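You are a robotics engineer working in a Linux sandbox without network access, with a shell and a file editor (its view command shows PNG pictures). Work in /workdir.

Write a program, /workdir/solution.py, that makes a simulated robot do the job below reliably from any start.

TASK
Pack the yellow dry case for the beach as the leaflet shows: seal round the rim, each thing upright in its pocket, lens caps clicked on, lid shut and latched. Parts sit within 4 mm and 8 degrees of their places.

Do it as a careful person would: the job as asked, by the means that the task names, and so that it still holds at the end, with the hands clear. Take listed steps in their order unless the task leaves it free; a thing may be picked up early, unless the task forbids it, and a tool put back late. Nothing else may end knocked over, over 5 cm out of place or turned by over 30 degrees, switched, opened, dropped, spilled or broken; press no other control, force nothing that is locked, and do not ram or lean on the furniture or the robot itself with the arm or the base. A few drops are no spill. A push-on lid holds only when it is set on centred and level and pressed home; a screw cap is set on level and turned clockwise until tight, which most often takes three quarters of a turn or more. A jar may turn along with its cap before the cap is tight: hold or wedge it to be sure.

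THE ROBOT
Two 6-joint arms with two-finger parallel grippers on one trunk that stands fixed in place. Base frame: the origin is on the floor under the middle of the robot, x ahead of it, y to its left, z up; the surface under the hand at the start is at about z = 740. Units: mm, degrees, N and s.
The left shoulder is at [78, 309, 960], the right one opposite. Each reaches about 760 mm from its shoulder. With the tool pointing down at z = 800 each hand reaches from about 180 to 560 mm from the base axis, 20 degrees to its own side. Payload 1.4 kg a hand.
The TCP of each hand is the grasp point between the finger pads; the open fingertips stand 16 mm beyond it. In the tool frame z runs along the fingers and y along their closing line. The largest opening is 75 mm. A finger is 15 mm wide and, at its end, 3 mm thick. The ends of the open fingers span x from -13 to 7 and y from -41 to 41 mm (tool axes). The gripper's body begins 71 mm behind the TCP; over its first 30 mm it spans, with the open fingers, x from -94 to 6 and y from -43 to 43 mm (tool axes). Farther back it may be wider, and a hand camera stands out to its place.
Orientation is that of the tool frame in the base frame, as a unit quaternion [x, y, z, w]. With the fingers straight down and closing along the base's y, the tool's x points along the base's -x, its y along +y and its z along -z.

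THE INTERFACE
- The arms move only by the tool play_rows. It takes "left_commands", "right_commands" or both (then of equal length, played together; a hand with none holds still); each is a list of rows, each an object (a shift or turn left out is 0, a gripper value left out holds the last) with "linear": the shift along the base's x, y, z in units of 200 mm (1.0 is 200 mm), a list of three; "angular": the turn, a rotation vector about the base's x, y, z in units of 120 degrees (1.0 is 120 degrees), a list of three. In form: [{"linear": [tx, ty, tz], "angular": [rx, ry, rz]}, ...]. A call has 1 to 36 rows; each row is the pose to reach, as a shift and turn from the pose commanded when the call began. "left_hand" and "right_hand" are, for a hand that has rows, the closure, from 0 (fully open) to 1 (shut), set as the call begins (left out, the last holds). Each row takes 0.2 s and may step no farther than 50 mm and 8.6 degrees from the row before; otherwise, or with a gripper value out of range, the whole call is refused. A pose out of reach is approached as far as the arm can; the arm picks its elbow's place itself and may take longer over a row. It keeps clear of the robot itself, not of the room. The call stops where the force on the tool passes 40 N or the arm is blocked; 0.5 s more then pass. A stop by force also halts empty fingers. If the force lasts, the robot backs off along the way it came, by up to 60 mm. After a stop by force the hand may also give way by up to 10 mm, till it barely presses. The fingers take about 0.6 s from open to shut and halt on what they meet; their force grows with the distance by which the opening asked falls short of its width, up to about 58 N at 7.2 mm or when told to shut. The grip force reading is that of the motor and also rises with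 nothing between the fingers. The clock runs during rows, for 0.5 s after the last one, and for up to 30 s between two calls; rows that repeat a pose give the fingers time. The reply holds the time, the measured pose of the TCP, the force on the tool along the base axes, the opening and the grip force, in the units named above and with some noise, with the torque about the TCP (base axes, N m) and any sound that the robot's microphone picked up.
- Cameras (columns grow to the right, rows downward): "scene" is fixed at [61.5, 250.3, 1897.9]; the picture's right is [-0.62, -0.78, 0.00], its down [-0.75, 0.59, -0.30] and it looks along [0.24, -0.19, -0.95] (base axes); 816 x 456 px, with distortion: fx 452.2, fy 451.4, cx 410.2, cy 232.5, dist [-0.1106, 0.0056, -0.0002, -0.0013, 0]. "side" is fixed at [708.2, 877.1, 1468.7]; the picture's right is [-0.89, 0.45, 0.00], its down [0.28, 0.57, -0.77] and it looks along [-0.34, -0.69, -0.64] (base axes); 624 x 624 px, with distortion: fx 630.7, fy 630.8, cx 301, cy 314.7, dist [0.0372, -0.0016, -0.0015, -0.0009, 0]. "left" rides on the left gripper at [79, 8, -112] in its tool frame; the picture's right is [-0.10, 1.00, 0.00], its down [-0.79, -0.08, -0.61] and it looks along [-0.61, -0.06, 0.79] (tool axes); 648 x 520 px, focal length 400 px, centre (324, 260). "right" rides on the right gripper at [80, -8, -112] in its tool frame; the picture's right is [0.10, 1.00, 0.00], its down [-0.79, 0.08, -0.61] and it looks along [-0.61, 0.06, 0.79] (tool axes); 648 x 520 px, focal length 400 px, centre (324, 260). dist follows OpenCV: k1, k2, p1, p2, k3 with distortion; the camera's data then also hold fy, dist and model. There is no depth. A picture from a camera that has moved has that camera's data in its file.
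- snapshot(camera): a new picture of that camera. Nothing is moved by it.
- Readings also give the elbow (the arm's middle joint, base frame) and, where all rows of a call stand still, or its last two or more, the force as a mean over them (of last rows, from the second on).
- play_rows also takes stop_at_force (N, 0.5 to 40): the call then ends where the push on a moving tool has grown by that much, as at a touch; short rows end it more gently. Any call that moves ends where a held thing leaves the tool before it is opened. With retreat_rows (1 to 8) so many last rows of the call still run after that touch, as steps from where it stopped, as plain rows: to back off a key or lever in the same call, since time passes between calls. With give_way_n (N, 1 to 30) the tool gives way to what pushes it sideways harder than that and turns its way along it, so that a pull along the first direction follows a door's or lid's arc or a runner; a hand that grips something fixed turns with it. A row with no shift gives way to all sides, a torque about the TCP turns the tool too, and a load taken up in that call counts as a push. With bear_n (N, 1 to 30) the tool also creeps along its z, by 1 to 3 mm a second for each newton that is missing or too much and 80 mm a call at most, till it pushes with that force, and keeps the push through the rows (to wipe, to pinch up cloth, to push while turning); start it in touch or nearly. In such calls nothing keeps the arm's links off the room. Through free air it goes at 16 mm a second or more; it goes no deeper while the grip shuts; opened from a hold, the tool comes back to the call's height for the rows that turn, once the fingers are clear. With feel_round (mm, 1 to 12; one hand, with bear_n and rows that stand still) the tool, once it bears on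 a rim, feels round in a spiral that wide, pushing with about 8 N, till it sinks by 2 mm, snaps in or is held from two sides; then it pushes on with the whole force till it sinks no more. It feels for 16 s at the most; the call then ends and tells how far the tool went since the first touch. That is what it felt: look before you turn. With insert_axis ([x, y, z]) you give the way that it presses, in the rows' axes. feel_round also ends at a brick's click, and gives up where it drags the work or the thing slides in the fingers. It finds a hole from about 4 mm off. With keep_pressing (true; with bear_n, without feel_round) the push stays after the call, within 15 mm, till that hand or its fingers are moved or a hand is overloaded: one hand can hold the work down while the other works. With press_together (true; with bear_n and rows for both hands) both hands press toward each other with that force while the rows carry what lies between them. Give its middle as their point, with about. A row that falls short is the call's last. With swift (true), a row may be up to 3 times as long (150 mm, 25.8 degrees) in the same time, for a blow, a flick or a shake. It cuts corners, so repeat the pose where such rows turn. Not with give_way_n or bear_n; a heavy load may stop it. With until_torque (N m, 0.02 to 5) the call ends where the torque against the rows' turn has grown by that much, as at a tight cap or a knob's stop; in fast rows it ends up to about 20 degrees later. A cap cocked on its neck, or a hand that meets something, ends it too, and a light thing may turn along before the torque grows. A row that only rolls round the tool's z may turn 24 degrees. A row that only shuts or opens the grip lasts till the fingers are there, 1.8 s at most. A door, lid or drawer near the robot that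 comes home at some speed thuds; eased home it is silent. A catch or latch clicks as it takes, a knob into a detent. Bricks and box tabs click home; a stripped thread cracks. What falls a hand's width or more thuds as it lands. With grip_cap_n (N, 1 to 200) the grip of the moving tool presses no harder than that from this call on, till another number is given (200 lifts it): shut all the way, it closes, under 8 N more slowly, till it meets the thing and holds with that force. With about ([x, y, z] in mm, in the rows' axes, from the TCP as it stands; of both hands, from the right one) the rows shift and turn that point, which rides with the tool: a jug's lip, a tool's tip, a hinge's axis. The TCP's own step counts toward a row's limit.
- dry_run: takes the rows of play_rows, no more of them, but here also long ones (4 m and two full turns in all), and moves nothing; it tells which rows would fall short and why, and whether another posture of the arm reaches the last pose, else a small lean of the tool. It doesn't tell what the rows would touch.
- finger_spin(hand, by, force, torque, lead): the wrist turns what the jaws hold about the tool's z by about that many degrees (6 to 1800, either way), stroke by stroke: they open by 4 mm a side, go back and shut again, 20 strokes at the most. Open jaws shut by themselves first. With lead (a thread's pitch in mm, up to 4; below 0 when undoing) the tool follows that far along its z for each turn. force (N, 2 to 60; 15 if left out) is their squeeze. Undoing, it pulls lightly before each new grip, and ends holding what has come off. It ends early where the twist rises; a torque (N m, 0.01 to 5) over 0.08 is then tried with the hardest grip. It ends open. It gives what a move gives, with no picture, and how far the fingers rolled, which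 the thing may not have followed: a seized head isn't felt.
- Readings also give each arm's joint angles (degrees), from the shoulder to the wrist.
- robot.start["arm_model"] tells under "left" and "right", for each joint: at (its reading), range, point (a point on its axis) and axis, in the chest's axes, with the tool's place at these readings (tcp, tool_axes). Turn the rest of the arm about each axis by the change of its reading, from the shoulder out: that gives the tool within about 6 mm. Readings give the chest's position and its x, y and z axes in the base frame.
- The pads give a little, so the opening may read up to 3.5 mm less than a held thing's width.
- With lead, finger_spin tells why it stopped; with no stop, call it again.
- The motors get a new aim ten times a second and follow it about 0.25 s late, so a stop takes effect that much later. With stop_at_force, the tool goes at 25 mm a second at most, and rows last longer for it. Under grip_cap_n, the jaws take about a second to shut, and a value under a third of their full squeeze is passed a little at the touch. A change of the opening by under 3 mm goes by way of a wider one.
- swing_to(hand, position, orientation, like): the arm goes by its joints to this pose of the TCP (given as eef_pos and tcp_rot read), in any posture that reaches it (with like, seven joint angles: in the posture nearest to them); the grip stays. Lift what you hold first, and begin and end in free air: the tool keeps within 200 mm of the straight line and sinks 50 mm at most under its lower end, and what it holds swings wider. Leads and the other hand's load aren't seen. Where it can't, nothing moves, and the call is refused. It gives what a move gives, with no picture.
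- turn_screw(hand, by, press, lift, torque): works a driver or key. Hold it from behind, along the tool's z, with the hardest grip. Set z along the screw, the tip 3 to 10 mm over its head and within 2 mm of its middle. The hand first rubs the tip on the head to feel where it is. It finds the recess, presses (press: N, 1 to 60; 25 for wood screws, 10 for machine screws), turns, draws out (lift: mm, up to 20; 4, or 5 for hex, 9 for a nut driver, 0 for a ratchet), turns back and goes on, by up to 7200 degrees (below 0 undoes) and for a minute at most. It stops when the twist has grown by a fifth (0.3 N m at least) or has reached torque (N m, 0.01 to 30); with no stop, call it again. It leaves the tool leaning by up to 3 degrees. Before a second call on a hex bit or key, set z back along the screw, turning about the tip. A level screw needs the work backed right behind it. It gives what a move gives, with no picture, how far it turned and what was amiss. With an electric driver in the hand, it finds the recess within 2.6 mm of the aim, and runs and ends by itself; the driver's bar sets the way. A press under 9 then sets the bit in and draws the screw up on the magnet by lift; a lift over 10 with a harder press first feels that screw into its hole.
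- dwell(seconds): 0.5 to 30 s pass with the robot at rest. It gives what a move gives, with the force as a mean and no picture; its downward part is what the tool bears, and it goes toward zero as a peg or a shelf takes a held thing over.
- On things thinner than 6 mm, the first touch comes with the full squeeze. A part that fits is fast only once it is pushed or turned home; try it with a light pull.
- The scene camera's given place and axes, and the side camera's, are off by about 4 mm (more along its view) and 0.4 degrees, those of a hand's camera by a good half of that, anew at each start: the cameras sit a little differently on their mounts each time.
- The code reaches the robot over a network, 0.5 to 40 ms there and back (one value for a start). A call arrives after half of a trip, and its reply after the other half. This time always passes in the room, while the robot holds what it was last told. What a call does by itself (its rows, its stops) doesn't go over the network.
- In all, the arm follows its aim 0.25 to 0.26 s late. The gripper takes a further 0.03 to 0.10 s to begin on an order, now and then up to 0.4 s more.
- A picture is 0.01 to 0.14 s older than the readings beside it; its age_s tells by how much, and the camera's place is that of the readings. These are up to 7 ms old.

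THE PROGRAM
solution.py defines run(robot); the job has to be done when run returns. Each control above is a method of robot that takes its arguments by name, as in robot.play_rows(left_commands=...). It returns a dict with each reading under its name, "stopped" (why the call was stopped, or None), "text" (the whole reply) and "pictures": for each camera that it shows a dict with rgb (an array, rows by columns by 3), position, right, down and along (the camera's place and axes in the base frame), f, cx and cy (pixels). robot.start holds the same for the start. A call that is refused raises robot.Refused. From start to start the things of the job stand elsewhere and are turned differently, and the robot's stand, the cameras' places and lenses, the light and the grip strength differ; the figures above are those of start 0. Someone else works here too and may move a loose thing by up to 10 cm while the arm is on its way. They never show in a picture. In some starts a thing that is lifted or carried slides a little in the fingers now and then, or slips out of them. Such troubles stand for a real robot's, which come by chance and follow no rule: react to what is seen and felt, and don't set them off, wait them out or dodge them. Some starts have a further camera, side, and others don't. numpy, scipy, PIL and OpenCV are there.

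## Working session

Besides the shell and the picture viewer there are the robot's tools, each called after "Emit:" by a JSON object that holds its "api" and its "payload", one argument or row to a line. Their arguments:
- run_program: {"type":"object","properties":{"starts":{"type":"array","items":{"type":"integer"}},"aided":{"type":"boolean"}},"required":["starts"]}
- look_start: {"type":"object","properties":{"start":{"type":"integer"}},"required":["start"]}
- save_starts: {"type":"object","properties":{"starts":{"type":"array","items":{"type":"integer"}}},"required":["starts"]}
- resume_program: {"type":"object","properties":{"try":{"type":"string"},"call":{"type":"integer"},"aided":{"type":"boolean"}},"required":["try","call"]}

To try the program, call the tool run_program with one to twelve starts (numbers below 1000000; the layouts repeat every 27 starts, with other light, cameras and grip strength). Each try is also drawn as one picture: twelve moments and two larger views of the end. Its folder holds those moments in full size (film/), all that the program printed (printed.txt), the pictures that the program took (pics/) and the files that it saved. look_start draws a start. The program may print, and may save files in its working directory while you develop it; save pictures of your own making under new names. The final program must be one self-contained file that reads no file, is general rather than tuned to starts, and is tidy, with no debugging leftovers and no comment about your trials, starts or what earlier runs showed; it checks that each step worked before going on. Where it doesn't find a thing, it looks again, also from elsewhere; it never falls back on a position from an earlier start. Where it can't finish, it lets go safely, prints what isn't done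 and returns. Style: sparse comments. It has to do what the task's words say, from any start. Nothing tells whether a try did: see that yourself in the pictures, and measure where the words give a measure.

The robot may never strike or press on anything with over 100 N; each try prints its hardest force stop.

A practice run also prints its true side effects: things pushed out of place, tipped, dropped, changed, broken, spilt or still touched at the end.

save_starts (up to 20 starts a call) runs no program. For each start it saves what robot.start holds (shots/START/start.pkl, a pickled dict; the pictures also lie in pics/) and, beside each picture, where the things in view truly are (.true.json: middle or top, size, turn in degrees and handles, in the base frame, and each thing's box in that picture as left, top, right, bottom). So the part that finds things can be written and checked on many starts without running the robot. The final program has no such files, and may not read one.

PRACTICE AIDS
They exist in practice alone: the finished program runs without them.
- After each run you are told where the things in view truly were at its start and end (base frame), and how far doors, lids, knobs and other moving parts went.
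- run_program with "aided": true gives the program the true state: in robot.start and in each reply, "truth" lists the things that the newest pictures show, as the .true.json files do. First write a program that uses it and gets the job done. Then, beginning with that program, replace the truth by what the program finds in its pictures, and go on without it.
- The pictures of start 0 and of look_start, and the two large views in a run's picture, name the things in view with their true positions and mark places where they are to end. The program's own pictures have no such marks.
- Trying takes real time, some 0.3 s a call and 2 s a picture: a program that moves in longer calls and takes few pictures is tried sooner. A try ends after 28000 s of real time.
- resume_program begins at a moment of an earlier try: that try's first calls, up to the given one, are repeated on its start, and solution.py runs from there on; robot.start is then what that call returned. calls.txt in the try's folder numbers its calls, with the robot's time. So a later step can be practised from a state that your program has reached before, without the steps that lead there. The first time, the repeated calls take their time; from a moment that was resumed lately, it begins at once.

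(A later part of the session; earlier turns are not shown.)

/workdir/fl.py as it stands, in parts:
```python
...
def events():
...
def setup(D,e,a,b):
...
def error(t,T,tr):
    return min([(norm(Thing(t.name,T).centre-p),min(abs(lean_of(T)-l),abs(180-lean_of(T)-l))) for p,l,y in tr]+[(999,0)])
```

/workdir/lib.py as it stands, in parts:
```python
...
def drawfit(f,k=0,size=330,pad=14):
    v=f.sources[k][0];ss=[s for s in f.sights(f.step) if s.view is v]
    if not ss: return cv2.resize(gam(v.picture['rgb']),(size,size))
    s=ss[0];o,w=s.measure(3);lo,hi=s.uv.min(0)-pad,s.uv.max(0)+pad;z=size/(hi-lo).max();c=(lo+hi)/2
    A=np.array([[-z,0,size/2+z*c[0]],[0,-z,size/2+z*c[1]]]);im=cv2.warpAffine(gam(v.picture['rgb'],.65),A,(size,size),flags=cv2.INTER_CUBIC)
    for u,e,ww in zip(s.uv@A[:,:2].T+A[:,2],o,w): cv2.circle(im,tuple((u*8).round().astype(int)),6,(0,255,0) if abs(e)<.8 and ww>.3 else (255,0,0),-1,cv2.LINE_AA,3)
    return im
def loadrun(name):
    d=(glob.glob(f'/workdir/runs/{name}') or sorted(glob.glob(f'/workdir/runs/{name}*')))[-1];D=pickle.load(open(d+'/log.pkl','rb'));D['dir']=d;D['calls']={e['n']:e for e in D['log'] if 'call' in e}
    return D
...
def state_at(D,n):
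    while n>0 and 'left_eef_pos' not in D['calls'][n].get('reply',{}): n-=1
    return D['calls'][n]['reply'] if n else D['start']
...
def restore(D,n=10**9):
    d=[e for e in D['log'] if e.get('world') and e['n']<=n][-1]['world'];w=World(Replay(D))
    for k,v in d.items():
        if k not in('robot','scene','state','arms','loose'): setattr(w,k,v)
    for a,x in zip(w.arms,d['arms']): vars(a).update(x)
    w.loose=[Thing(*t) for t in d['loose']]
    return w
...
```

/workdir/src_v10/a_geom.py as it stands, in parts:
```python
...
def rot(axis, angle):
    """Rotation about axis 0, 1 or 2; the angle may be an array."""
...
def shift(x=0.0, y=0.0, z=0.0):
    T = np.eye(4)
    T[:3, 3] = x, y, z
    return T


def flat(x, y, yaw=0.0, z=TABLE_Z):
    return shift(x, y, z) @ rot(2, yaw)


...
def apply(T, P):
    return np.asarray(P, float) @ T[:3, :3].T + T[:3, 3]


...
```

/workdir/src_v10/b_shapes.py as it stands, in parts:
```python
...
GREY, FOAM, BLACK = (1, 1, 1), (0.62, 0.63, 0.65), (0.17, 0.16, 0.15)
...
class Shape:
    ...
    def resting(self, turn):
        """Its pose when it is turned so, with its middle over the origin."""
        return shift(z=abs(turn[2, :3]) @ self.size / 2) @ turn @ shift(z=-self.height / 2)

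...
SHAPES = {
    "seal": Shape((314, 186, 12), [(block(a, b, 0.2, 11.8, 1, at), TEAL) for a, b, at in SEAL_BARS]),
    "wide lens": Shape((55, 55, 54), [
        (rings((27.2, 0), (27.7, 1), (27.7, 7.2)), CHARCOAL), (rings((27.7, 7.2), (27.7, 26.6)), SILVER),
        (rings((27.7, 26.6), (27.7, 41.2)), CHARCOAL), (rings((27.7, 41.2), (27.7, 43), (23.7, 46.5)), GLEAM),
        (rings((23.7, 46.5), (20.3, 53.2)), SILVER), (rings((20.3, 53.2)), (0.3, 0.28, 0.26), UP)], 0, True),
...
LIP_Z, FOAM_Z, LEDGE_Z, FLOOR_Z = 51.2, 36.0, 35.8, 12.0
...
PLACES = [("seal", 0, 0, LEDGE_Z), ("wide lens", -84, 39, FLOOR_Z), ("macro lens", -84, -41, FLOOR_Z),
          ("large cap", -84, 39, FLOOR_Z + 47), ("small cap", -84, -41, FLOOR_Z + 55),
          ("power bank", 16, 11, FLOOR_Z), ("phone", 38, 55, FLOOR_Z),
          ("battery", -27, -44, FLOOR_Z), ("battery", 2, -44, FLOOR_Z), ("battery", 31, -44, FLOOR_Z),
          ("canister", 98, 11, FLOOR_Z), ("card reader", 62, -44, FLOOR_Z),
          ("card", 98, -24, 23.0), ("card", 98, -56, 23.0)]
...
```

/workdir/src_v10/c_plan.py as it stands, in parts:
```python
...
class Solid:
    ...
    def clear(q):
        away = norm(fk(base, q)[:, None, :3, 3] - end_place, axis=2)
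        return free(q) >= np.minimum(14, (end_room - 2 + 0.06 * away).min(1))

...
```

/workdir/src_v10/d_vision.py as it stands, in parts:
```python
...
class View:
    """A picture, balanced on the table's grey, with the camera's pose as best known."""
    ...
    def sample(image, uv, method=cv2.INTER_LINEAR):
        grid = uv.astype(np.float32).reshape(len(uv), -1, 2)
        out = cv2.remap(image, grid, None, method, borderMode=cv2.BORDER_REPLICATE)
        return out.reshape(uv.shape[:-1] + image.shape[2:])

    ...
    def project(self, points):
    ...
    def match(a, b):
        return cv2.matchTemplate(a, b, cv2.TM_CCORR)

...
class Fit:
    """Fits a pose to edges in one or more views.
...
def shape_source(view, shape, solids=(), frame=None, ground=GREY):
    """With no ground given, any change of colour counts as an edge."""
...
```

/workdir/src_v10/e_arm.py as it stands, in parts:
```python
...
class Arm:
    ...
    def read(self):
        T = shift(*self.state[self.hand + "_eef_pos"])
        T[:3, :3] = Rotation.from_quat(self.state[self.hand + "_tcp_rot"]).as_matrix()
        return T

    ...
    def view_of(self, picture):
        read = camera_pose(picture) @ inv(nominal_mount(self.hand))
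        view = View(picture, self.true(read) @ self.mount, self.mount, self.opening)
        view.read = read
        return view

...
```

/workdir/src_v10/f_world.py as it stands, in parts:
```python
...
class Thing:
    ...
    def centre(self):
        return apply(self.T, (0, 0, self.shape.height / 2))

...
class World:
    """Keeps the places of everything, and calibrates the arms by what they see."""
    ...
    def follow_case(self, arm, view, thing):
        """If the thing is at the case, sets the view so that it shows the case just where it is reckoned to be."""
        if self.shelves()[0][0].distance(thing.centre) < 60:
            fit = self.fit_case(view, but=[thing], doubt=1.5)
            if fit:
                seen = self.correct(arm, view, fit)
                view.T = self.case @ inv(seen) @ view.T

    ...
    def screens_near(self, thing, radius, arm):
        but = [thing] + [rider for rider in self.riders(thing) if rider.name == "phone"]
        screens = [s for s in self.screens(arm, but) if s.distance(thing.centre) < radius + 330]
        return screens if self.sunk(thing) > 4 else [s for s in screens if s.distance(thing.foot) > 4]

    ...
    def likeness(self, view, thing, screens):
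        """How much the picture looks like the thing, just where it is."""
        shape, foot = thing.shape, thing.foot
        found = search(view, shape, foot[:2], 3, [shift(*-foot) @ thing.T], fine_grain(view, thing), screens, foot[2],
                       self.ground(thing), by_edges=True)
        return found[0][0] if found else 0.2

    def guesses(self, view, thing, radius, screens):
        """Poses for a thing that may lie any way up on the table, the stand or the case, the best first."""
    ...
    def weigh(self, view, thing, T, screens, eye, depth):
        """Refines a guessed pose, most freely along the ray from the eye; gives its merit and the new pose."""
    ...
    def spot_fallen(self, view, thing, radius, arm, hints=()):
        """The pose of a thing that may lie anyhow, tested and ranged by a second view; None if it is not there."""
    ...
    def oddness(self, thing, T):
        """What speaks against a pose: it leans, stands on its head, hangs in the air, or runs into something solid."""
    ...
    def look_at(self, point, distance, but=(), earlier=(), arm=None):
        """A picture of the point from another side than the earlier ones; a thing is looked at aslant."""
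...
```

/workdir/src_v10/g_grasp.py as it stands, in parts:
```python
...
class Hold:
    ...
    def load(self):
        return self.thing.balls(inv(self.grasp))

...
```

```bash
cd /workdir && cat src/b_shapes.py; grep -n "def view_of" -A22 src/e_arm.py
```

```text
# ---------------------------------------------------------------- the things

# Colours are red, green and blue as fractions of the table's grey.
GREY, FOAM, BLACK = (1, 1, 1), (0.62, 0.63, 0.65), (0.17, 0.16, 0.15)
YELLOW, TEAL, BLUE = (1.38, 0.9, 0.14), (0.19, 0.58, 0.6), (0.44, 0.78, 1.1)
WHITE, WOOD, PAPER = (1.6, 1.57, 1.5), (1.0, 0.75, 0.5), (1.38, 1.36, 1.22)
SILVER, GLEAM, CHARCOAL = (0.7, 0.64, 0.6), (1.3, 1.2, 1.1), (0.24, 0.22, 0.2)
POCKET_DARK, POCKET_FLOOR = (0.25, 0.27, 0.3), (0.45, 0.65, 0.78)


def block(a, b, z0, z1, r=0.0, at=(0, 0)):
    """Corner points of a box with half sides a and b, its edges rounded by r."""
    fan = np.array([d for d in itertools.product((0, 1), repeat=3) if any(d)]
                   + list(itertools.permutations((0, 0.414, 1)))) if r else np.ones((1, 3))
    corner = np.array([a, b, (z1 - z0) / 2]) - r + r * fan / norm(fan, axis=1)[:, None]
    return np.vstack([corner * s for s in itertools.product((-1, 1), repeat=3)]) + [*at, (z0 + z1) / 2]


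def rings(*profile, at=(0, 0)):
    a = np.arange(60) * 6 * RAD
    return np.vstack([np.c_[at[0] + r * np.cos(a), at[1] + r * np.sin(a), z + 0 * a] for r, z in profile])


UP, FRONT, BACK = (0, 0, 1), (0, -1, 0), (0, 1, 0)


class Shape:
    """Convex parts (points, colour, the side they are seen from) in painting order.

    The turn is the one after which it looks the same; the sheen is how much paler its body looks when it lies.
    """

    def __init__(self, size, parts, turn=180, is_pale=False, sheen=0.0):
        self.size = np.array(size, float)
        self.parts = [(p[0], np.array(p[1], float), p[2] if len(p) > 2 else None) for p in parts]
        self.turn, self.is_pale, self.sheen = turn, is_pale, sheen
        self.is_round, self.is_large = turn == 0, size[0] > 150
        self.height = self.size[2]
        self.rests = [self.resting(rot(*turn)) for turn in ((0, 0), (0, 90), (0, -90), (0, 180), (1, 90), (1, -90))]

    def resting(self, turn):
        """Its pose when it is turned so, with its middle over the origin."""
        return shift(z=abs(turn[2, :3]) @ self.size / 2) @ turn @ shift(z=-self.height / 2)

    def tumbles(self, step):
        """Its poses when it is tipped over by multiples of the step, without those that look alike."""
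        angles = range(0, 1 if self.is_large else 360 if self.turn == 360 else 181, step)
        return [self.resting(rot(axis, angle)) for axis in (0, 1) for angle in angles
                if not axis or (angle % 180 and not self.is_round)]


def cap_shape(r, colour):
    return Shape((2 * r, 2 * r, 13), [
        (rings((r - 0.2, 0), (r - 0.2, 11.4), (r - 1.6, 13)), BLACK),
        (rings((r - 4.9, 13)), colour, UP), (rings((r - 7.3, 13)), BLACK, UP)], 0)


def battery_shape():
    body, colour = block(9, 17.8, 0, 52, 2), (0.4, 0.66, 0.9)
    top = body[body[:, 2] > 51.1]
    bands = [(np.vstack([block(0, 17.2, 40.5, 50, at=(9 * s, 0)), top[top[:, 0] * s > 0]]), colour, (s, 0, 0))
             for s in (-1, 1)]
    return Shape((18, 36, 52), [(body, (0.42, 0.42, 0.43)), *bands, (top, colour, UP)], sheen=0.33)


SEAL_BARS = ([(3, 88.5, (x, 0)) for x in (-132.9, 132.9)] + [(131.5, 3, (0, y)) for y in (-89.8, 89.8)]
             + [(11.5, 8.5, (x, 0)) for x in (-145, 145)])

BARE_STAND = Shape((160, 90, 18), [(block(80.8, 45.2, 1, 18, 1.2), WOOD), *[
    (block(a, b, 18, 18, at=at), (0.45, 0.32, 0.2))
    for a, b, at in ((67.2, 5.6, (0, 25.2)), (12.7, 1.9, (-40.4, -25.2)), (12.7, 1.9, (40.4, -25.2)))]], 360)

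SHAPES = {
    "seal": Shape((314, 186, 12), [(block(a, b, 0.2, 11.8, 1, at), TEAL) for a, b, at in SEAL_BARS]),
    "wide lens": Shape((55, 55, 54), [
        (rings((27.2, 0), (27.7, 1), (27.7, 7.2)), CHARCOAL), (rings((27.7, 7.2), (27.7, 26.6)), SILVER),
        (rings((27.7, 26.6), (27.7, 41.2)), CHARCOAL), (rings((27.7, 41.2), (27.7, 43), (23.7, 46.5)), GLEAM),
        (rings((23.7, 46.5), (20.3, 53.2)), SILVER), (rings((20.3, 53.2)), (0.3, 0.28, 0.26), UP)], 0, True),
    "macro lens": Shape((47, 47, 62), [(rings((23.1, 0), (23.6, 1), (23.6, 53.7), (21, 55)), CHARCOAL),
                                       (rings((18.9, 55), (18.9, 61.3)), CHARCOAL)], 0),
    "large cap": cap_shape(27.5, WHITE),
    "small cap": cap_shape(23.5, BLUE),
    "power bank": Shape((94, 21, 58), [(block(46.8, 10.35, 0.2, 57.6, 3.6), (1.2, 0.55, 0.27))]),
    "phone": Shape((132, 9, 66), [(block(65.8, 4.45, 0.1, 65.7, 2.7), (0.4, 0.58, 0.63)),
                                  (block(63, 0, 2.5, 63.2, at=(0, -4.6)), (0.22, 0.17, 0.12), FRONT)], 360),
    "battery": battery_shape(),
    "canister": Shape((24, 24, 46), [(rings((11.5, 0), (12, 0.6), (12, 45.2), (11.5, 45.8)), (1.0, 0.95, 0.88)),
                                     (rings((11.7, 45.6)), WHITE, UP)], 0, True, 0.45),
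    "card reader": Shape((13, 26, 46), [(block(6.45, 12.85, 0.1, 45.9, 3), (0.92, 0.31, 0.32))]),
    "card": Shape((24, 2.2, 32), [(block(11.8, 1.1, 0, 32.2, 0.5), (0.3, 0.38, 0.66)),
                                  (block(9.8, 0, 2.2, 8, at=(0, 1)), (0.8, 0.65, 0.45), BACK),
                                  (block(10, 0, 9, 30, at=(0, -1)), (0.9, 0.85, 0.8), FRONT)], 360),
    "stand": Shape((160, 90, 18), [
        BARE_STAND.parts[0], (block(65, 4, 18, 69, at=(0, 25)), (0.28, 0.28, 0.25)),
        (block(65, 4, 69, 71, at=(0, 25)), (0.4, 0.58, 0.63))], 360),
}

LOOK_ALIKES = ("wide lens", "macro lens", "large cap", "small cap")

# Half sides of the patch that has marks on the top of these things and none underneath.
TOP_MARKS = {"power bank": (15, 5), "canister": (7.2, 7.2), "card reader": (3.4, 8)}

LIP, LIP_OUTER, BODY = (125, 82), (129, 86), (137, 94)
LIP_Z, FOAM_Z, LEDGE_Z, FLOOR_Z = 51.2, 36.0, 35.8, 12.0
HINGE, LID_TOP, LID_OPEN, LID_UPRIGHT = (0, 101, 48), 90, 122, 72
LATCH_X, LATCH_Y, LATCH_Z, LATCH_OPEN = 68, -100.5, 22, 65
STAND_FLOOR_Z, CAP_DEPTH = 6, 7
STAND_SLOTS = [("phone", 0, 25), ("card", -40, -25), ("card", 40, -25)]
SLOT_PLAY = {"phone": 10, "card": 7}

# In the leaflet's order: what goes where in the case, and the height of its foot.
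PLACES = [("seal", 0, 0, LEDGE_Z), ("wide lens", -84, 39, FLOOR_Z), ("macro lens", -84, -41, FLOOR_Z),
          ("large cap", -84, 39, FLOOR_Z + 47), ("small cap", -84, -41, FLOOR_Z + 55),
          ("power bank", 16, 11, FLOOR_Z), ("phone", 38, 55, FLOOR_Z),
          ("battery", -27, -44, FLOOR_Z), ("battery", 2, -44, FLOOR_Z), ("battery", 31, -44, FLOOR_Z),
          ("canister", 98, 11, FLOOR_Z), ("card reader", 62, -44, FLOOR_Z),
          ("card", 98, -24, 23.0), ("card", 98, -56, 23.0)]
POCKETS = [place for place in PLACES[1:] if "cap" not in place[0]]
DEPTHS = {name: CAP_DEPTH if "cap" in name else 2 if name == "seal" else FOAM_Z - z for name, _, _, z in PLACES}


def lid_frame(angle):
    return shift(*HINGE) @ rot(0, -angle) @ inv(shift(*HINGE))


def latch_frame(side, angle):
    return shift(side * LATCH_X, LATCH_Y, LATCH_Z) @ rot(0, angle)


LID = Shape((270, 184, 9), [
    (block(22, 9.5, 48, 56, at=(0, -101)), YELLOW),
    *[(block(15, 4, 48, 54, at=(side * LATCH_X, -96)), YELLOW) for side in (-1, 1)],
    *[(block(a - 0.5, b - 0.5, 48, 57, at=at), YELLOW) for a, b, at in SEAL_BARS[:4]]])
CASE = Shape((274, 188, LIP_Z), [
    *[(apply(lid_frame(LID_OPEN), points), YELLOW) for points, _, _ in LID.parts],
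    *[(apply(latch_frame(side, LATCH_OPEN), block(15, 2, 0, 54, at=(0, -5))), BLACK) for side in (-1, 1)],
    (block(*BODY, 6, LEDGE_Z), YELLOW), (block(*LIP_OUTER, LEDGE_Z, LIP_Z), YELLOW),
    (block(LIP[0] - 2, LIP[1] - 2, 44, 44), (0.48, 0.5, 0.54))], 360)
LEAFLET_LEAN = rot(0, -30)
LEAFLET_PRINT = [(-72, 285, 128, 8), (-152, 112, 20, 16), (-51, 128, 47, 29), (42, 128, 38, 31), (143, 128, 40, 31),
                 *[(x, z, a, b) for x in (-152, -51, 51, 152) for z, a, b in ((45, 40, 28), (203, 20, 16))]]
LEAFLET = Shape((424, 150, 0), [
    (apply(LEAFLET_LEAN, block(212, 0, 0, 298)), PAPER),
    *[(apply(LEAFLET_LEAN, block(a, 0, z - b, z + b, at=(x, 0))), (0.68, 0.63, 0.54))
      for x, z, a, b in LEAFLET_PRINT]], 360)
193:    def view_of(self, picture):
194-        read = camera_pose(picture) @ inv(nominal_mount(self.hand))
195-        view = View(picture, self.true(read) @ self.mount, self.mount, self.opening)
196-        view.read = read
197-        return view
198-
199-    def fit_mount(self, view):
200-        """Finds how the camera sits on the hand by where it shows the fingers."""
201-        fit = Fit([finger_source(view, self.opening)], np.eye(4), (1.4, 1.4, 2.5, 0.2, 0.2, 0.2), self.mount)
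202-        if fit.quality > 0.5:
203-            self.mount = inv(fit.T) @ self.mount
204-        return fit.quality > 0.5
```

```bash
cd /workdir && sed -n 400,497p src/d_vision.py; cat fl.py; cat > b5.py <<'E'
from lib import *
D=loadrun('038_start222');w=restore(D,400)
def jv(n,d='039_start1005'):
    f=glob.glob(f'runs/{d}/pics/{n:03d}_*.png')[0];p=json.load(open(f[:-3]+'json'));p['rgb']=cv2.imread(f)[:,:,::-1].copy()
    a=w.arms['right' in f.split('/')[-1]];w.state[a.hand+'_grip_width']=75 if n not in(434,449) else 70;return a,a.view_of(p)
E
python3 - <<'E' 2>&1 | head -60
exec(open('b5.py').read())
sh=SHAPES['battery']
for n in (427,429,434,442,444,449,454,456):
    a,v=jv(n);th=Thing('battery',flat(287,-199,0));w.loose=[t for t in w.loose if t.name=='stand']+[th]
    G=w.guesses(v,th,40,[]);R=sorted((w.weigh(v,th,T,[],v.eye,5) for T in G),key=lambda f:-f[0])
    th.T=R[0][1];m,T=w.match(v,th,0,[])
    print(n,[round(r[0],2) for r in R[:5]],th.centre,th.T[:3,2],'lik',round(w.likeness(v,th,[]),2),'match',round(m,2))
E
```

```text
        results = [self.polish(step) for step in self.explore(sights)]
        _, self.quality, self.count, self.step, self.information = max(results, key=lambda r: r[0])
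        self.T = self.pose(self.step)

    def pose(self, step):
        return self.pivot @ exp6(step @ self.basis) @ inv(self.pivot) @ self.start

    @property
    def covariance(self):
        return self.basis @ inv(self.information) @ self.basis

    def sights(self, step):
        T = self.pose(step)
        pivot = T @ inv(self.start) @ self.pivot
        seen = [(view, edges(view, frame @ T), frame) for view, frame, edges in self.sources]
        return [Sight(view, E, frame @ T, frame @ pivot, self.basis) for view, E, frame in seen if len(E)]

    @staticmethod
    def explore(sights):
        """Random search from coarse to fine; gives up to three different promising steps."""
        rng = np.random.default_rng(0)
        rate = np.vstack([s.rate for s in sights])
        metric = rate.T @ rate / len(rate)
        reach = np.sqrt(np.trace(metric))
        trials = np.vstack([np.zeros(6), rng.normal(size=(4000 if reach > 8 else 1200, 6)) * 1.15])
        for blur in (6.0, 4.0, 2.5, 2.5, 1.5, 1.5):
            if blur > max(reach / 2.5, 1.5):
                continue
            score = sum(s.support(trials, blur) for s in sights) - 0.25 * (trials ** 2).sum(1)
            elite = []
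            for step in trials[np.argsort(-score)[:150]]:
                if len(elite) < 8 and all((step - e) @ metric @ (step - e) > blur ** 2 for e in elite):
                    elite.append(step)
            scatter = np.linalg.cholesky(inv(metric / (0.45 * blur) ** 2 + 2 * np.eye(6)))
            trials = np.vstack([elite, np.repeat(elite, 150, 0) + rng.normal(size=(150 * len(elite), 6)) @ scatter.T])
        return elite[:3]

    def polish(self, step):
        result = (-np.inf, 0.0, 0, step, np.eye(6))
        for reach in (6, 4, 3):
            sights = self.sights(step)
            if not sights:
                break
            rate = np.vstack([s.rate for s in sights])
            offset, weight = np.hstack([s.measure(reach) for s in sights])
            move = np.zeros(6)
            for scale in (0.6, 0.45, 0.3, 0.3):
                w = 0.7 * weight / (1 + ((offset - rate @ move) / (scale * reach)) ** 2) ** 2
                information = rate.T @ (rate * w[:, None]) + np.eye(6)
                move = np.linalg.solve(information, rate.T @ (w * offset) - step)
            step = step + move
            agree = weight * np.exp(-0.5 * (offset - rate @ move) ** 2)
            result = (agree.sum() - 0.3 * len(agree) - 0.4 * step @ step, agree.sum() / max(len(agree), 20),
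                      len(agree), step, information)
        return result


def shape_source(view, shape, solids=(), frame=None, ground=GREY):
    """With no ground given, any change of colour counts as an edge."""
    def edges(view, T):
        E = outline(view, shape, T, ground or GREY)
        if ground is None or shape.is_pale:
            E[:, 9:] = 0
        return E[view.sees(apply(T, E[:, :3]), solids)]
    return view, np.eye(4) if frame is None else frame, edges


def case_source(view, filled=(), solids=(), is_shut=False):
    def edges(view, T):
        eye = apply(inv(T), view.eye)
        E = shut_case_edges(eye) if is_shut else case_edges(eye, filled)
        return E[view.sees(apply(T, E[:, :3]), solids)]
    return view, np.eye(4), edges


def case_fits(view, solids):
    """Edge fits for the likeliest places of the open case on the table; its pockets tell which way round it is."""
    found = sweep(view, CASE, (250, -350), (720, 550), 240, turns_for(CASE, 7), 7, solids)
    return [Fit([case_source(view, solids=solids)], T @ rot(2, turn), (7, 7, 0, 0, 0, 3))
            for score, T in found[:3] if score > 0.45 for turn in (0, 180)]


def leaflet_pose(view, solids):
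    found = sweep(view, LEAFLET, (480, -520), (900, 520), 180, rot(2, np.arange(-112, -66, 4)), 9, solids)
    if not found or found[0][0] < 0.5:
        return None
    return Fit([shape_source(view, LEAFLET, solids)], found[0][1], (8, 8, 0, 0, 0, 2)).T


def finger_source(view, opening):
    border = np.array([(-44.7, 1.8, -28.4), (-12.7, -0.1, 7.8), (-2.7, 0.2, 17.3),
                       (5.6, 2.8, 15.4), (5.9, 7.5, -11.8), (6, 17.9, -37)]) + (0, opening / 2, 0)
    rows = []
    for side, (k, count) in itertools.product((-1, 1), ((0, 16), (1, 9), (3, 14), (4, 20))):
        a, b = border[k:k + 2] * (1, side, 1)
        rows += [[*(a + (b - a) * t), *(b - a) / norm(b - a), 0, side * np.sign(k - 2), 0, 0.6, 0.6, 0.6]
                 for t in np.linspace(0.1, 0.9, count)]
    return view, view.T @ inv(view.mount), lambda *_: np.array(rows)
from lib import *
import lib,collections
def events():
    for d in sorted(glob.glob('/workdir/runs/0*/o.txt')):
        if ' fallen ' not in open(d).read(): continue
        run=d.split('/')[-2]
        try: D=loadrun(run)
        except Exception as e: continue
        S=[n for n,c in snaps(D) if c!='scene'];cnt=collections.Counter()
        for i,e in enumerate(D['log']):
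            if e.get('tag')!='fallen': continue
            b=e['n'];a=max(k for k in S if k<b);key=(e['name'],*np.round(np.array(e['at'])[:2]/40))
            cnt[key]+=1
            if cnt[key]>2: continue
            r=[x['radius'] for x in D['log'][:i] if x.get('tag')=='spot' and x['n']==a and x['name']==e['name'] and x['radius']]
            yield run,D,e,a,b,(r or [50])[0]
def setup(D,e,a,b):
    w=restore(D,a)
    if len(w.arms[0].errors)!=12: w=recal(D,w)
    tr=[(np.array(x['centre']),x.get('tilt',0),x['yaw']) for n in (a,b) for x in D['calls'][n]['reply'].get('truth',[]) if NM.get(x['name'])==e['name']]
    c=[t for t in w.loose if t.name==e['name']]
    t=max(c,key=lambda t:min([norm(t.centre-p) for p,_,_ in tr]+[30])-norm(t.centre-e['at'])/100)
    tr=[x for x in tr if all(norm(o.centre-x[0])>9 for o in w.loose+w.packed() if o.name==t.name and o is not t)]
    arm,v=viewat(D,w,a);ray=v.T[:3,:3]@(0,-.28,.96);z=755
    for _ in range(2): pt=v.eye+ray*(z-v.eye[2])/ray[2];z=w.surface(pt)[0]+12
    t.T=flat(*pt[:2],0,max(pt[2]-t.shape.height/2,740));w.follow_case(arm,v,t)
    w.look_at=lambda *a,**k: viewat(D,w,b)
    return w,t,arm,v,tr
def error(t,T,tr):
    return min([(norm(Thing(t.name,T).centre-p),min(abs(lean_of(T)-l),abs(180-lean_of(T)-l))) for p,l,y in tr]+[(999,0)])
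427 [np.float64(1.0), np.float64(0.99), np.float64(0.95), np.float64(0.95), np.float64(0.89)] [ 284.1  -220.87  764.08] [-0.07  0.02  1.  ] lik 0.59 match 0
429 [np.float64(1.13), np.float64(1.05), np.float64(0.99), np.float64(0.93), np.float64(0.83)] [ 287.47 -200.28  752.55] [ 0.2  -0.94  0.27] lik 0.71 match 1.3
434 [np.float64(1.17), np.float64(0.79), np.float64(0.77), np.float64(0.75), np.float64(0.72)] [ 286.47 -194.84  755.35] [ 0.21 -0.98 -0.  ] lik 0.63 match 1.25
442 [np.float64(1.19), np.float64(1.09), np.float64(0.83), np.float64(0.79), np.float64(0.79)] [ 287.83 -202.3   745.7 ] [ 0.2  -0.98 -0.08] lik 0.61 match 1.08
444 [np.float64(1.13), np.float64(1.06), np.float64(0.98), np.float64(0.86), np.float64(0.85)] [ 287.28 -200.27  753.7 ] [ 0.21 -0.94  0.27] lik 0.72 match 1.29
449 [np.float64(1.22), np.float64(1.17), np.float64(0.93), np.float64(0.87), np.float64(0.74)] [ 284.68 -200.7   747.52] [ 0.22 -0.96 -0.15] lik 0.69 match 1.27
454 [np.float64(1.23), np.float64(1.11), np.float64(0.93), np.float64(0.84), np.float64(0.79)] [ 286.01 -201.98  749.84] [ 0.21 -0.97 -0.07] lik 0.61 match 1.19
456 [np.float64(1.14), np.float64(1.08), np.float64(1.05), np.float64(0.93), np.float64(0.9)] [ 288.72 -200.91  758.51] [ 0.2  -0.94  0.28] lik 0.7 match 1.28
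```

```bash
cd /workdir && python3 - <<'E' 2>&1 | head -60
exec(open('b5.py').read())
sh=SHAPES['battery'];ims=[]
T0=flat(287,-199.5,0)@rot(2,-78)@sh.resting(rot(1,90))
for n in (427,429,434,449):
    a,v=jv(n);th=Thing('battery',T0)
    for g in (GREY,None):
        f=Fit([shape_source(v,sh,[],ground=g)],T0,(3,3,1.2,.3,.3,3),shift(*th.foot));print(n,g,round(f.quality,2),Thing('battery',f.T).centre)
        ims.append(drawfit(f,size=400))
    print([ (View.sample(cv2.blur(v.image,(3,3)),v.project(apply(f.T,np.array([p]))))[0]).round(2) for p in [(-9,12,5),(-9,0,46),(0,0,0),(0,18,20),(0,-18,20)]])
cv2.imwrite('/tmp/a.png',np.vstack([np.hstack(ims[0::2]),np.hstack(ims[1::2])])[:,:,::-1])
E
ls /tmp/fl | wc -l; cat fl1.py
```

```text
427 (1, 1, 1) 0.44 [ 286.13 -202.87  748.98]
427 None 0.8 [ 286.42 -202.84  749.05]
[array([0.77, 0.74, 0.75], dtype=float32), array([0.44, 0.72, 0.98], dtype=float32), array([0.67, 0.65, 0.67], dtype=float32), array([0.85, 0.82, 0.81], dtype=float32), array([0.38, 0.35, 0.35], dtype=float32)]
429 (1, 1, 1) 0.43 [ 286.81 -199.94  748.58]
429 None 0.62 [ 280.73 -200.02  749.46]
[array([0.83, 0.83, 0.86], dtype=float32), array([0.38, 0.81, 1.17], dtype=float32), array([0.96, 0.98, 1.02], dtype=float32), array([0.77, 0.77, 0.8 ], dtype=float32), array([0.76, 0.77, 0.79], dtype=float32)]
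434 (1, 1, 1) 0.45 [ 287.14 -198.48  752.03]
434 None 0.72 [ 286.86 -196.84  753.54]
[array([0.7 , 0.69, 0.69], dtype=float32), array([0.44, 0.62, 0.8 ], dtype=float32), array([0.37, 0.37, 0.36], dtype=float32), array([0.56, 0.54, 0.51], dtype=float32), array([0.66, 0.66, 0.66], dtype=float32)]
449 (1, 1, 1) 0.59 [ 284.5  -200.53  748.93]
449 None 0.76 [ 284.66 -201.87  749.43]
[array([0.73, 0.73, 0.75], dtype=float32), array([0.34, 0.82, 1.21], dtype=float32), array([0.82, 0.82, 0.86], dtype=float32), array([1.08, 1.09, 1.11], dtype=float32), array([0.44, 0.43, 0.42], dtype=float32)]
172
from fl import *
import os
part=int(sys.argv[1]);os.makedirs('/tmp/fl',exist_ok=True)
_w=World.weigh;C=[]
def weigh(self,view,thing,T,screens,eye,depth):
    m,U=_w(self,view,thing,T,screens,eye,depth);C.append((depth,m,U,view,screens));return m,U
World.weigh=weigh
for k,(run,D,e,a,b,r) in enumerate(events()):
    if k%2!=part or os.path.exists(f'/tmp/fl/{run}_{b}.pkl') or run<'025': continue
    try: w,t,arm,v,tr=setup(D,e,a,b)
    except Exception as x: print(run,b,'skip',repr(x)[:50]);continue
    C.clear();T=w.spot_fallen(v,t,r,arm,[])
    print(run,b,t.name,'near' if any(norm(p[:2]-t.centre[:2])<r*1.2 for p,_,_ in tr) else 'far',None if T is None else np.round(error(t,T,tr)),flush=True)
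    del w.look_at;w.robot=None
    for x in w.arms: x.robot=None
    w.state.pop('pictures',None)
    for c in C: c[3].slopes={}
    pickle.dump((run,b,w,t,arm,tr,r,C),open(f'/tmp/fl/{run}_{b}.pkl','wb'))
```

View /tmp/a.png

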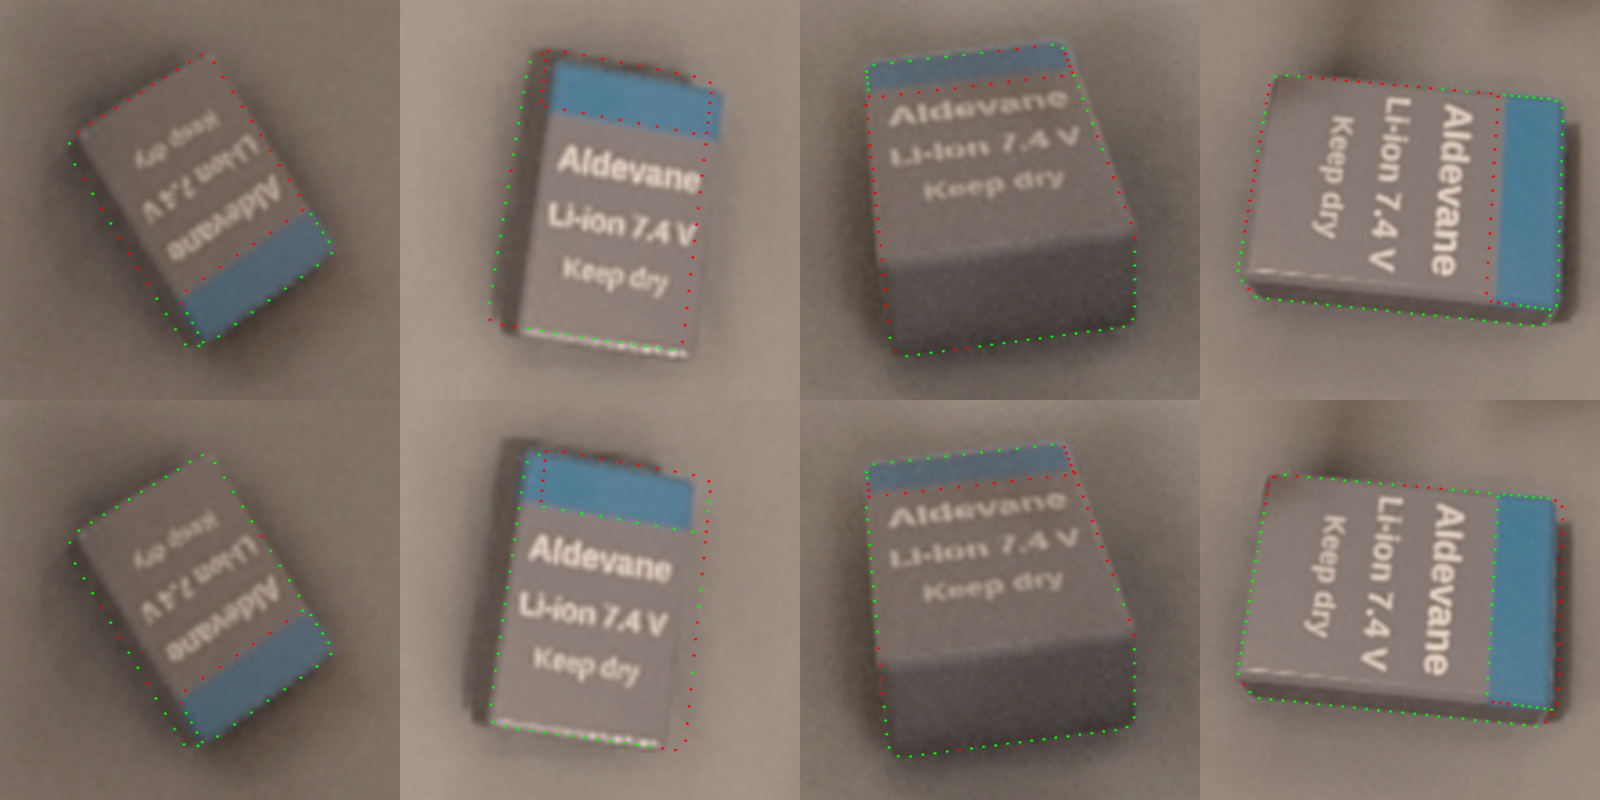

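```bash
cd /workdir && export OMP_NUM_THREADS=1 && cat > b6.py <<'E'
exec(open('b5.py').read())
w.filled=PLACES[:9];w.case=flat(442,109,-94)
th=Thing('battery',flat(442,109,0,750));w.loose=[t for t in w.loose if t.name=='stand']+[th]
a,v=jv(459);w.follow_case(a,v,th);w.look_at=lambda *a,**k: jv(461)
_w=World.weigh
def weigh(self,view,thing,T,screens,eye,depth):
    m,U=_w(self,view,thing,T,screens,eye,depth);t=Thing('battery',inv(w.case)@U);print(depth,round(m,2),t.centre,t.T[:3,2],'odd',round(w.oddness(thing,U),2));return m,U
World.weigh=weigh
T=w.spot_fallen(v,th,140,a,[w.case@flat(*PLACES[9][1:3],0,FLOOR_Z)][:0]);print(T if T is None else Thing('battery',inv(w.case)@T).centre)
E
python3 - < b6.py 2>&1 | head -40
```

```text
5 0.8 [ -1.2  -48.57  54.58] [0.01 0.08 1.  ] odd 0.29
5 1.0 [-28.41 -49.78  55.9 ] [0.   0.1  0.99] odd 0.24
5 0.93 [ -1.19 -36.98  61.63] [-0.   -0.43  0.9 ] odd 0.15
5 1.05 [-28.63 -36.29  65.06] [ 0.01 -0.49  0.87] odd 0.15
5 0.59 [  63.3  -121.2    32.34] [-0.12  0.47 -0.88] odd 0.25
5 1.32 [ 13.99 -45.82  56.1 ] [-0.75 -0.01  0.66] odd 0.0
5 0.76 [-38.89 -47.59  58.39] [0.47 0.03 0.88] odd 0.15
5 1.14 [ 20.94 -44.52  57.51] [-0.97 -0.03  0.24] odd 0.0
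5 0.65 [-44.76 -46.53  56.18] [0.87 0.01 0.5 ] odd 0.41
5 0.68 [ -62.46 -109.63   27.2 ] [-0.07  0.01 -1.  ] odd 0.1
10 1.04 [ 17.26 -44.62  46.87] [-0.67 -0.01  0.75] odd 0.0
10 0.95 [ 19.89 -45.94  59.52] [-0.97 -0.    0.25] odd 0.0
10 0.1 [-26.43 -35.78  51.44] [ 0.09 -0.43  0.9 ] odd 0.55
10 0.05 [-26.17 -46.52  44.44] [0.08 0.04 1.  ] odd 0.55
10 0.35 [  2.55 -34.53  47.08] [ 0.06 -0.41  0.91] odd 0.55
[ 17.26 -44.62  46.87]
```

```bash
cd /workdir && cat ed.py | head -30; export OMP_NUM_THREADS=1; cat > fl2.py <<'E'
from fl import *
import os
part=int(sys.argv[1]);os.makedirs('/tmp/fe',exist_ok=True)
for k,(run,D,e,a,b,r) in enumerate(events()):
    if k%2!=part or run<'025': continue
    try: w,t,arm,v,tr=setup(D,e,a,b)
    except Exception as x: print(run,b,'skip',repr(x)[:50]);continue
    _,v2=w.look_at();del w.look_at;w.robot=None
    for x in w.arms: x.robot=None
    st2={k:x for k,x in w.state.items() if k not in('pictures','truth')};w.state.update(state_at(D,a));w.state.pop('pictures',None);v.slopes={}
    pickle.dump((run,b,w,t,arm,tr,r,v,v2,st2),open(f'/tmp/fe/{t.name.replace(" ","-")}_{run}_{b}.pkl','wb'))
E
(timeout 550 python3 - 0 < fl2.py > /tmp/f0.txt 2>&1 & timeout 550 python3 - 1 < fl2.py > /tmp/f1.txt 2>&1; wait); rm -rf /tmp/fl; ls /tmp/fe | cut -d_ -f1 | sort | uniq -c; du -sh /tmp/fe; tail -3 /tmp/f0.txt
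```

```text
import glob
def sub(a,b,n=1):
    F=[f for f in sorted(glob.glob('/workdir/src/*.py')) if a in open(f).read()]
    assert len(F)==1 or (F and n!=1),(F,a[:70])
    for f in F:
        s=open(f).read();assert n!=1 or s.count(a)==1,(s.count(a),a[:70]);open(f,'w').write(s.replace(a,b))
def redef(name,new):
    """replaces a whole def/class, named by its first line's start"""
    F=[f for f in sorted(glob.glob('/workdir/src/*.py')) if '\n'+name in open(f).read()];assert len(F)==1,(F,name)
    L=open(F[0]).read().split('\n');I=[k for k,l in enumerate(L) if l.startswith(name)];assert len(I)==1,name
    i=I[0];ind=len(name)-len(name.lstrip());j=i+1
    while j<len(L) and (not L[j].strip() or len(L[j])-len(L[j].lstrip())>ind): j+=1
    while not L[j-1].strip(): j-=1
    if not new: i-=1 if ind else 2
    open(F[0],'w').write('\n'.join(L[:i]+(new.strip('\n').split('\n') if new else [])+L[j:]))
     50 battery
     19 canister
     42 card
      4 card-reader
      3 large-cap
      6 macro-lens
     29 phone
      2 power-bank
      2 seal
      3 small-cap
     17 wide-lens
3.1G	/tmp/fe
```

```bash
cd /workdir && export OMP_NUM_THREADS=1; cat > fe.py <<'E'
from fl import *
part=int(sys.argv[1]);N={}
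lib.NOTE=lambda tag,**k: N.update({tag:k})
for f in sorted(sum((glob.glob(f'/tmp/fe/{p}*.pkl') for p in sys.argv[2:]),[]))[part::2]:
    run,b,w,t,arm,tr,r,v,v2,st2=pickle.load(open(f,'rb'));N.clear()
    for x in w.loose: x.shape=SHAPES[x.name] if x.name!='stand' else x.shape
    def la(*a,**k): w.state.update(st2);return arm,v2
    w.look_at=la;near=any(norm(p[:2]-t.centre[:2])<r*1.2 for p,_,_ in tr)
    out=w.spot_fallen(v,t,r,arm,[]);T=out[1] if isinstance(out,tuple) else out
    k=N.get('fallen');m=max(k['merits']) if k else 0;e=min([norm(k['at']-p) for p,_,_ in tr]+[999]) if k else 999
    cl=0
    if T is not None: e=error(t,T,tr)[0];t.T=T;cl=w.match(v,t,0,w.screens_near(t,0,arm))[0]
    print(f.split('/')[-1][:-4],'near' if near else 'far',round(m),round(e),round(error(t,T,tr)[1]) if T is not None else '-',round(100*cl),flush=True)
E
cat > fe.sh <<'E'
#!/bin/bash
o=$1; shift; export OMP_NUM_THREADS=1
python3 - 0 "$@" < fe.py > /tmp/e0.txt 2>&1 & python3 - 1 "$@" < fe.py > /tmp/e1.txt 2>&1; wait; sort /tmp/e0.txt /tmp/e1.txt > /tmp/$o.txt
E
chmod +x fe.sh; time ./fe.sh old battery; tail -3 /tmp/old.txt
```

```text
battery_038_start219_399 near 260 1 0 139
battery_038_start224_330 near 322 1 0 117
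battery_038_start226_326 near 241 6 4 111
real	5m5.936s
user	9m20.019s
sys	0m0.795s
```

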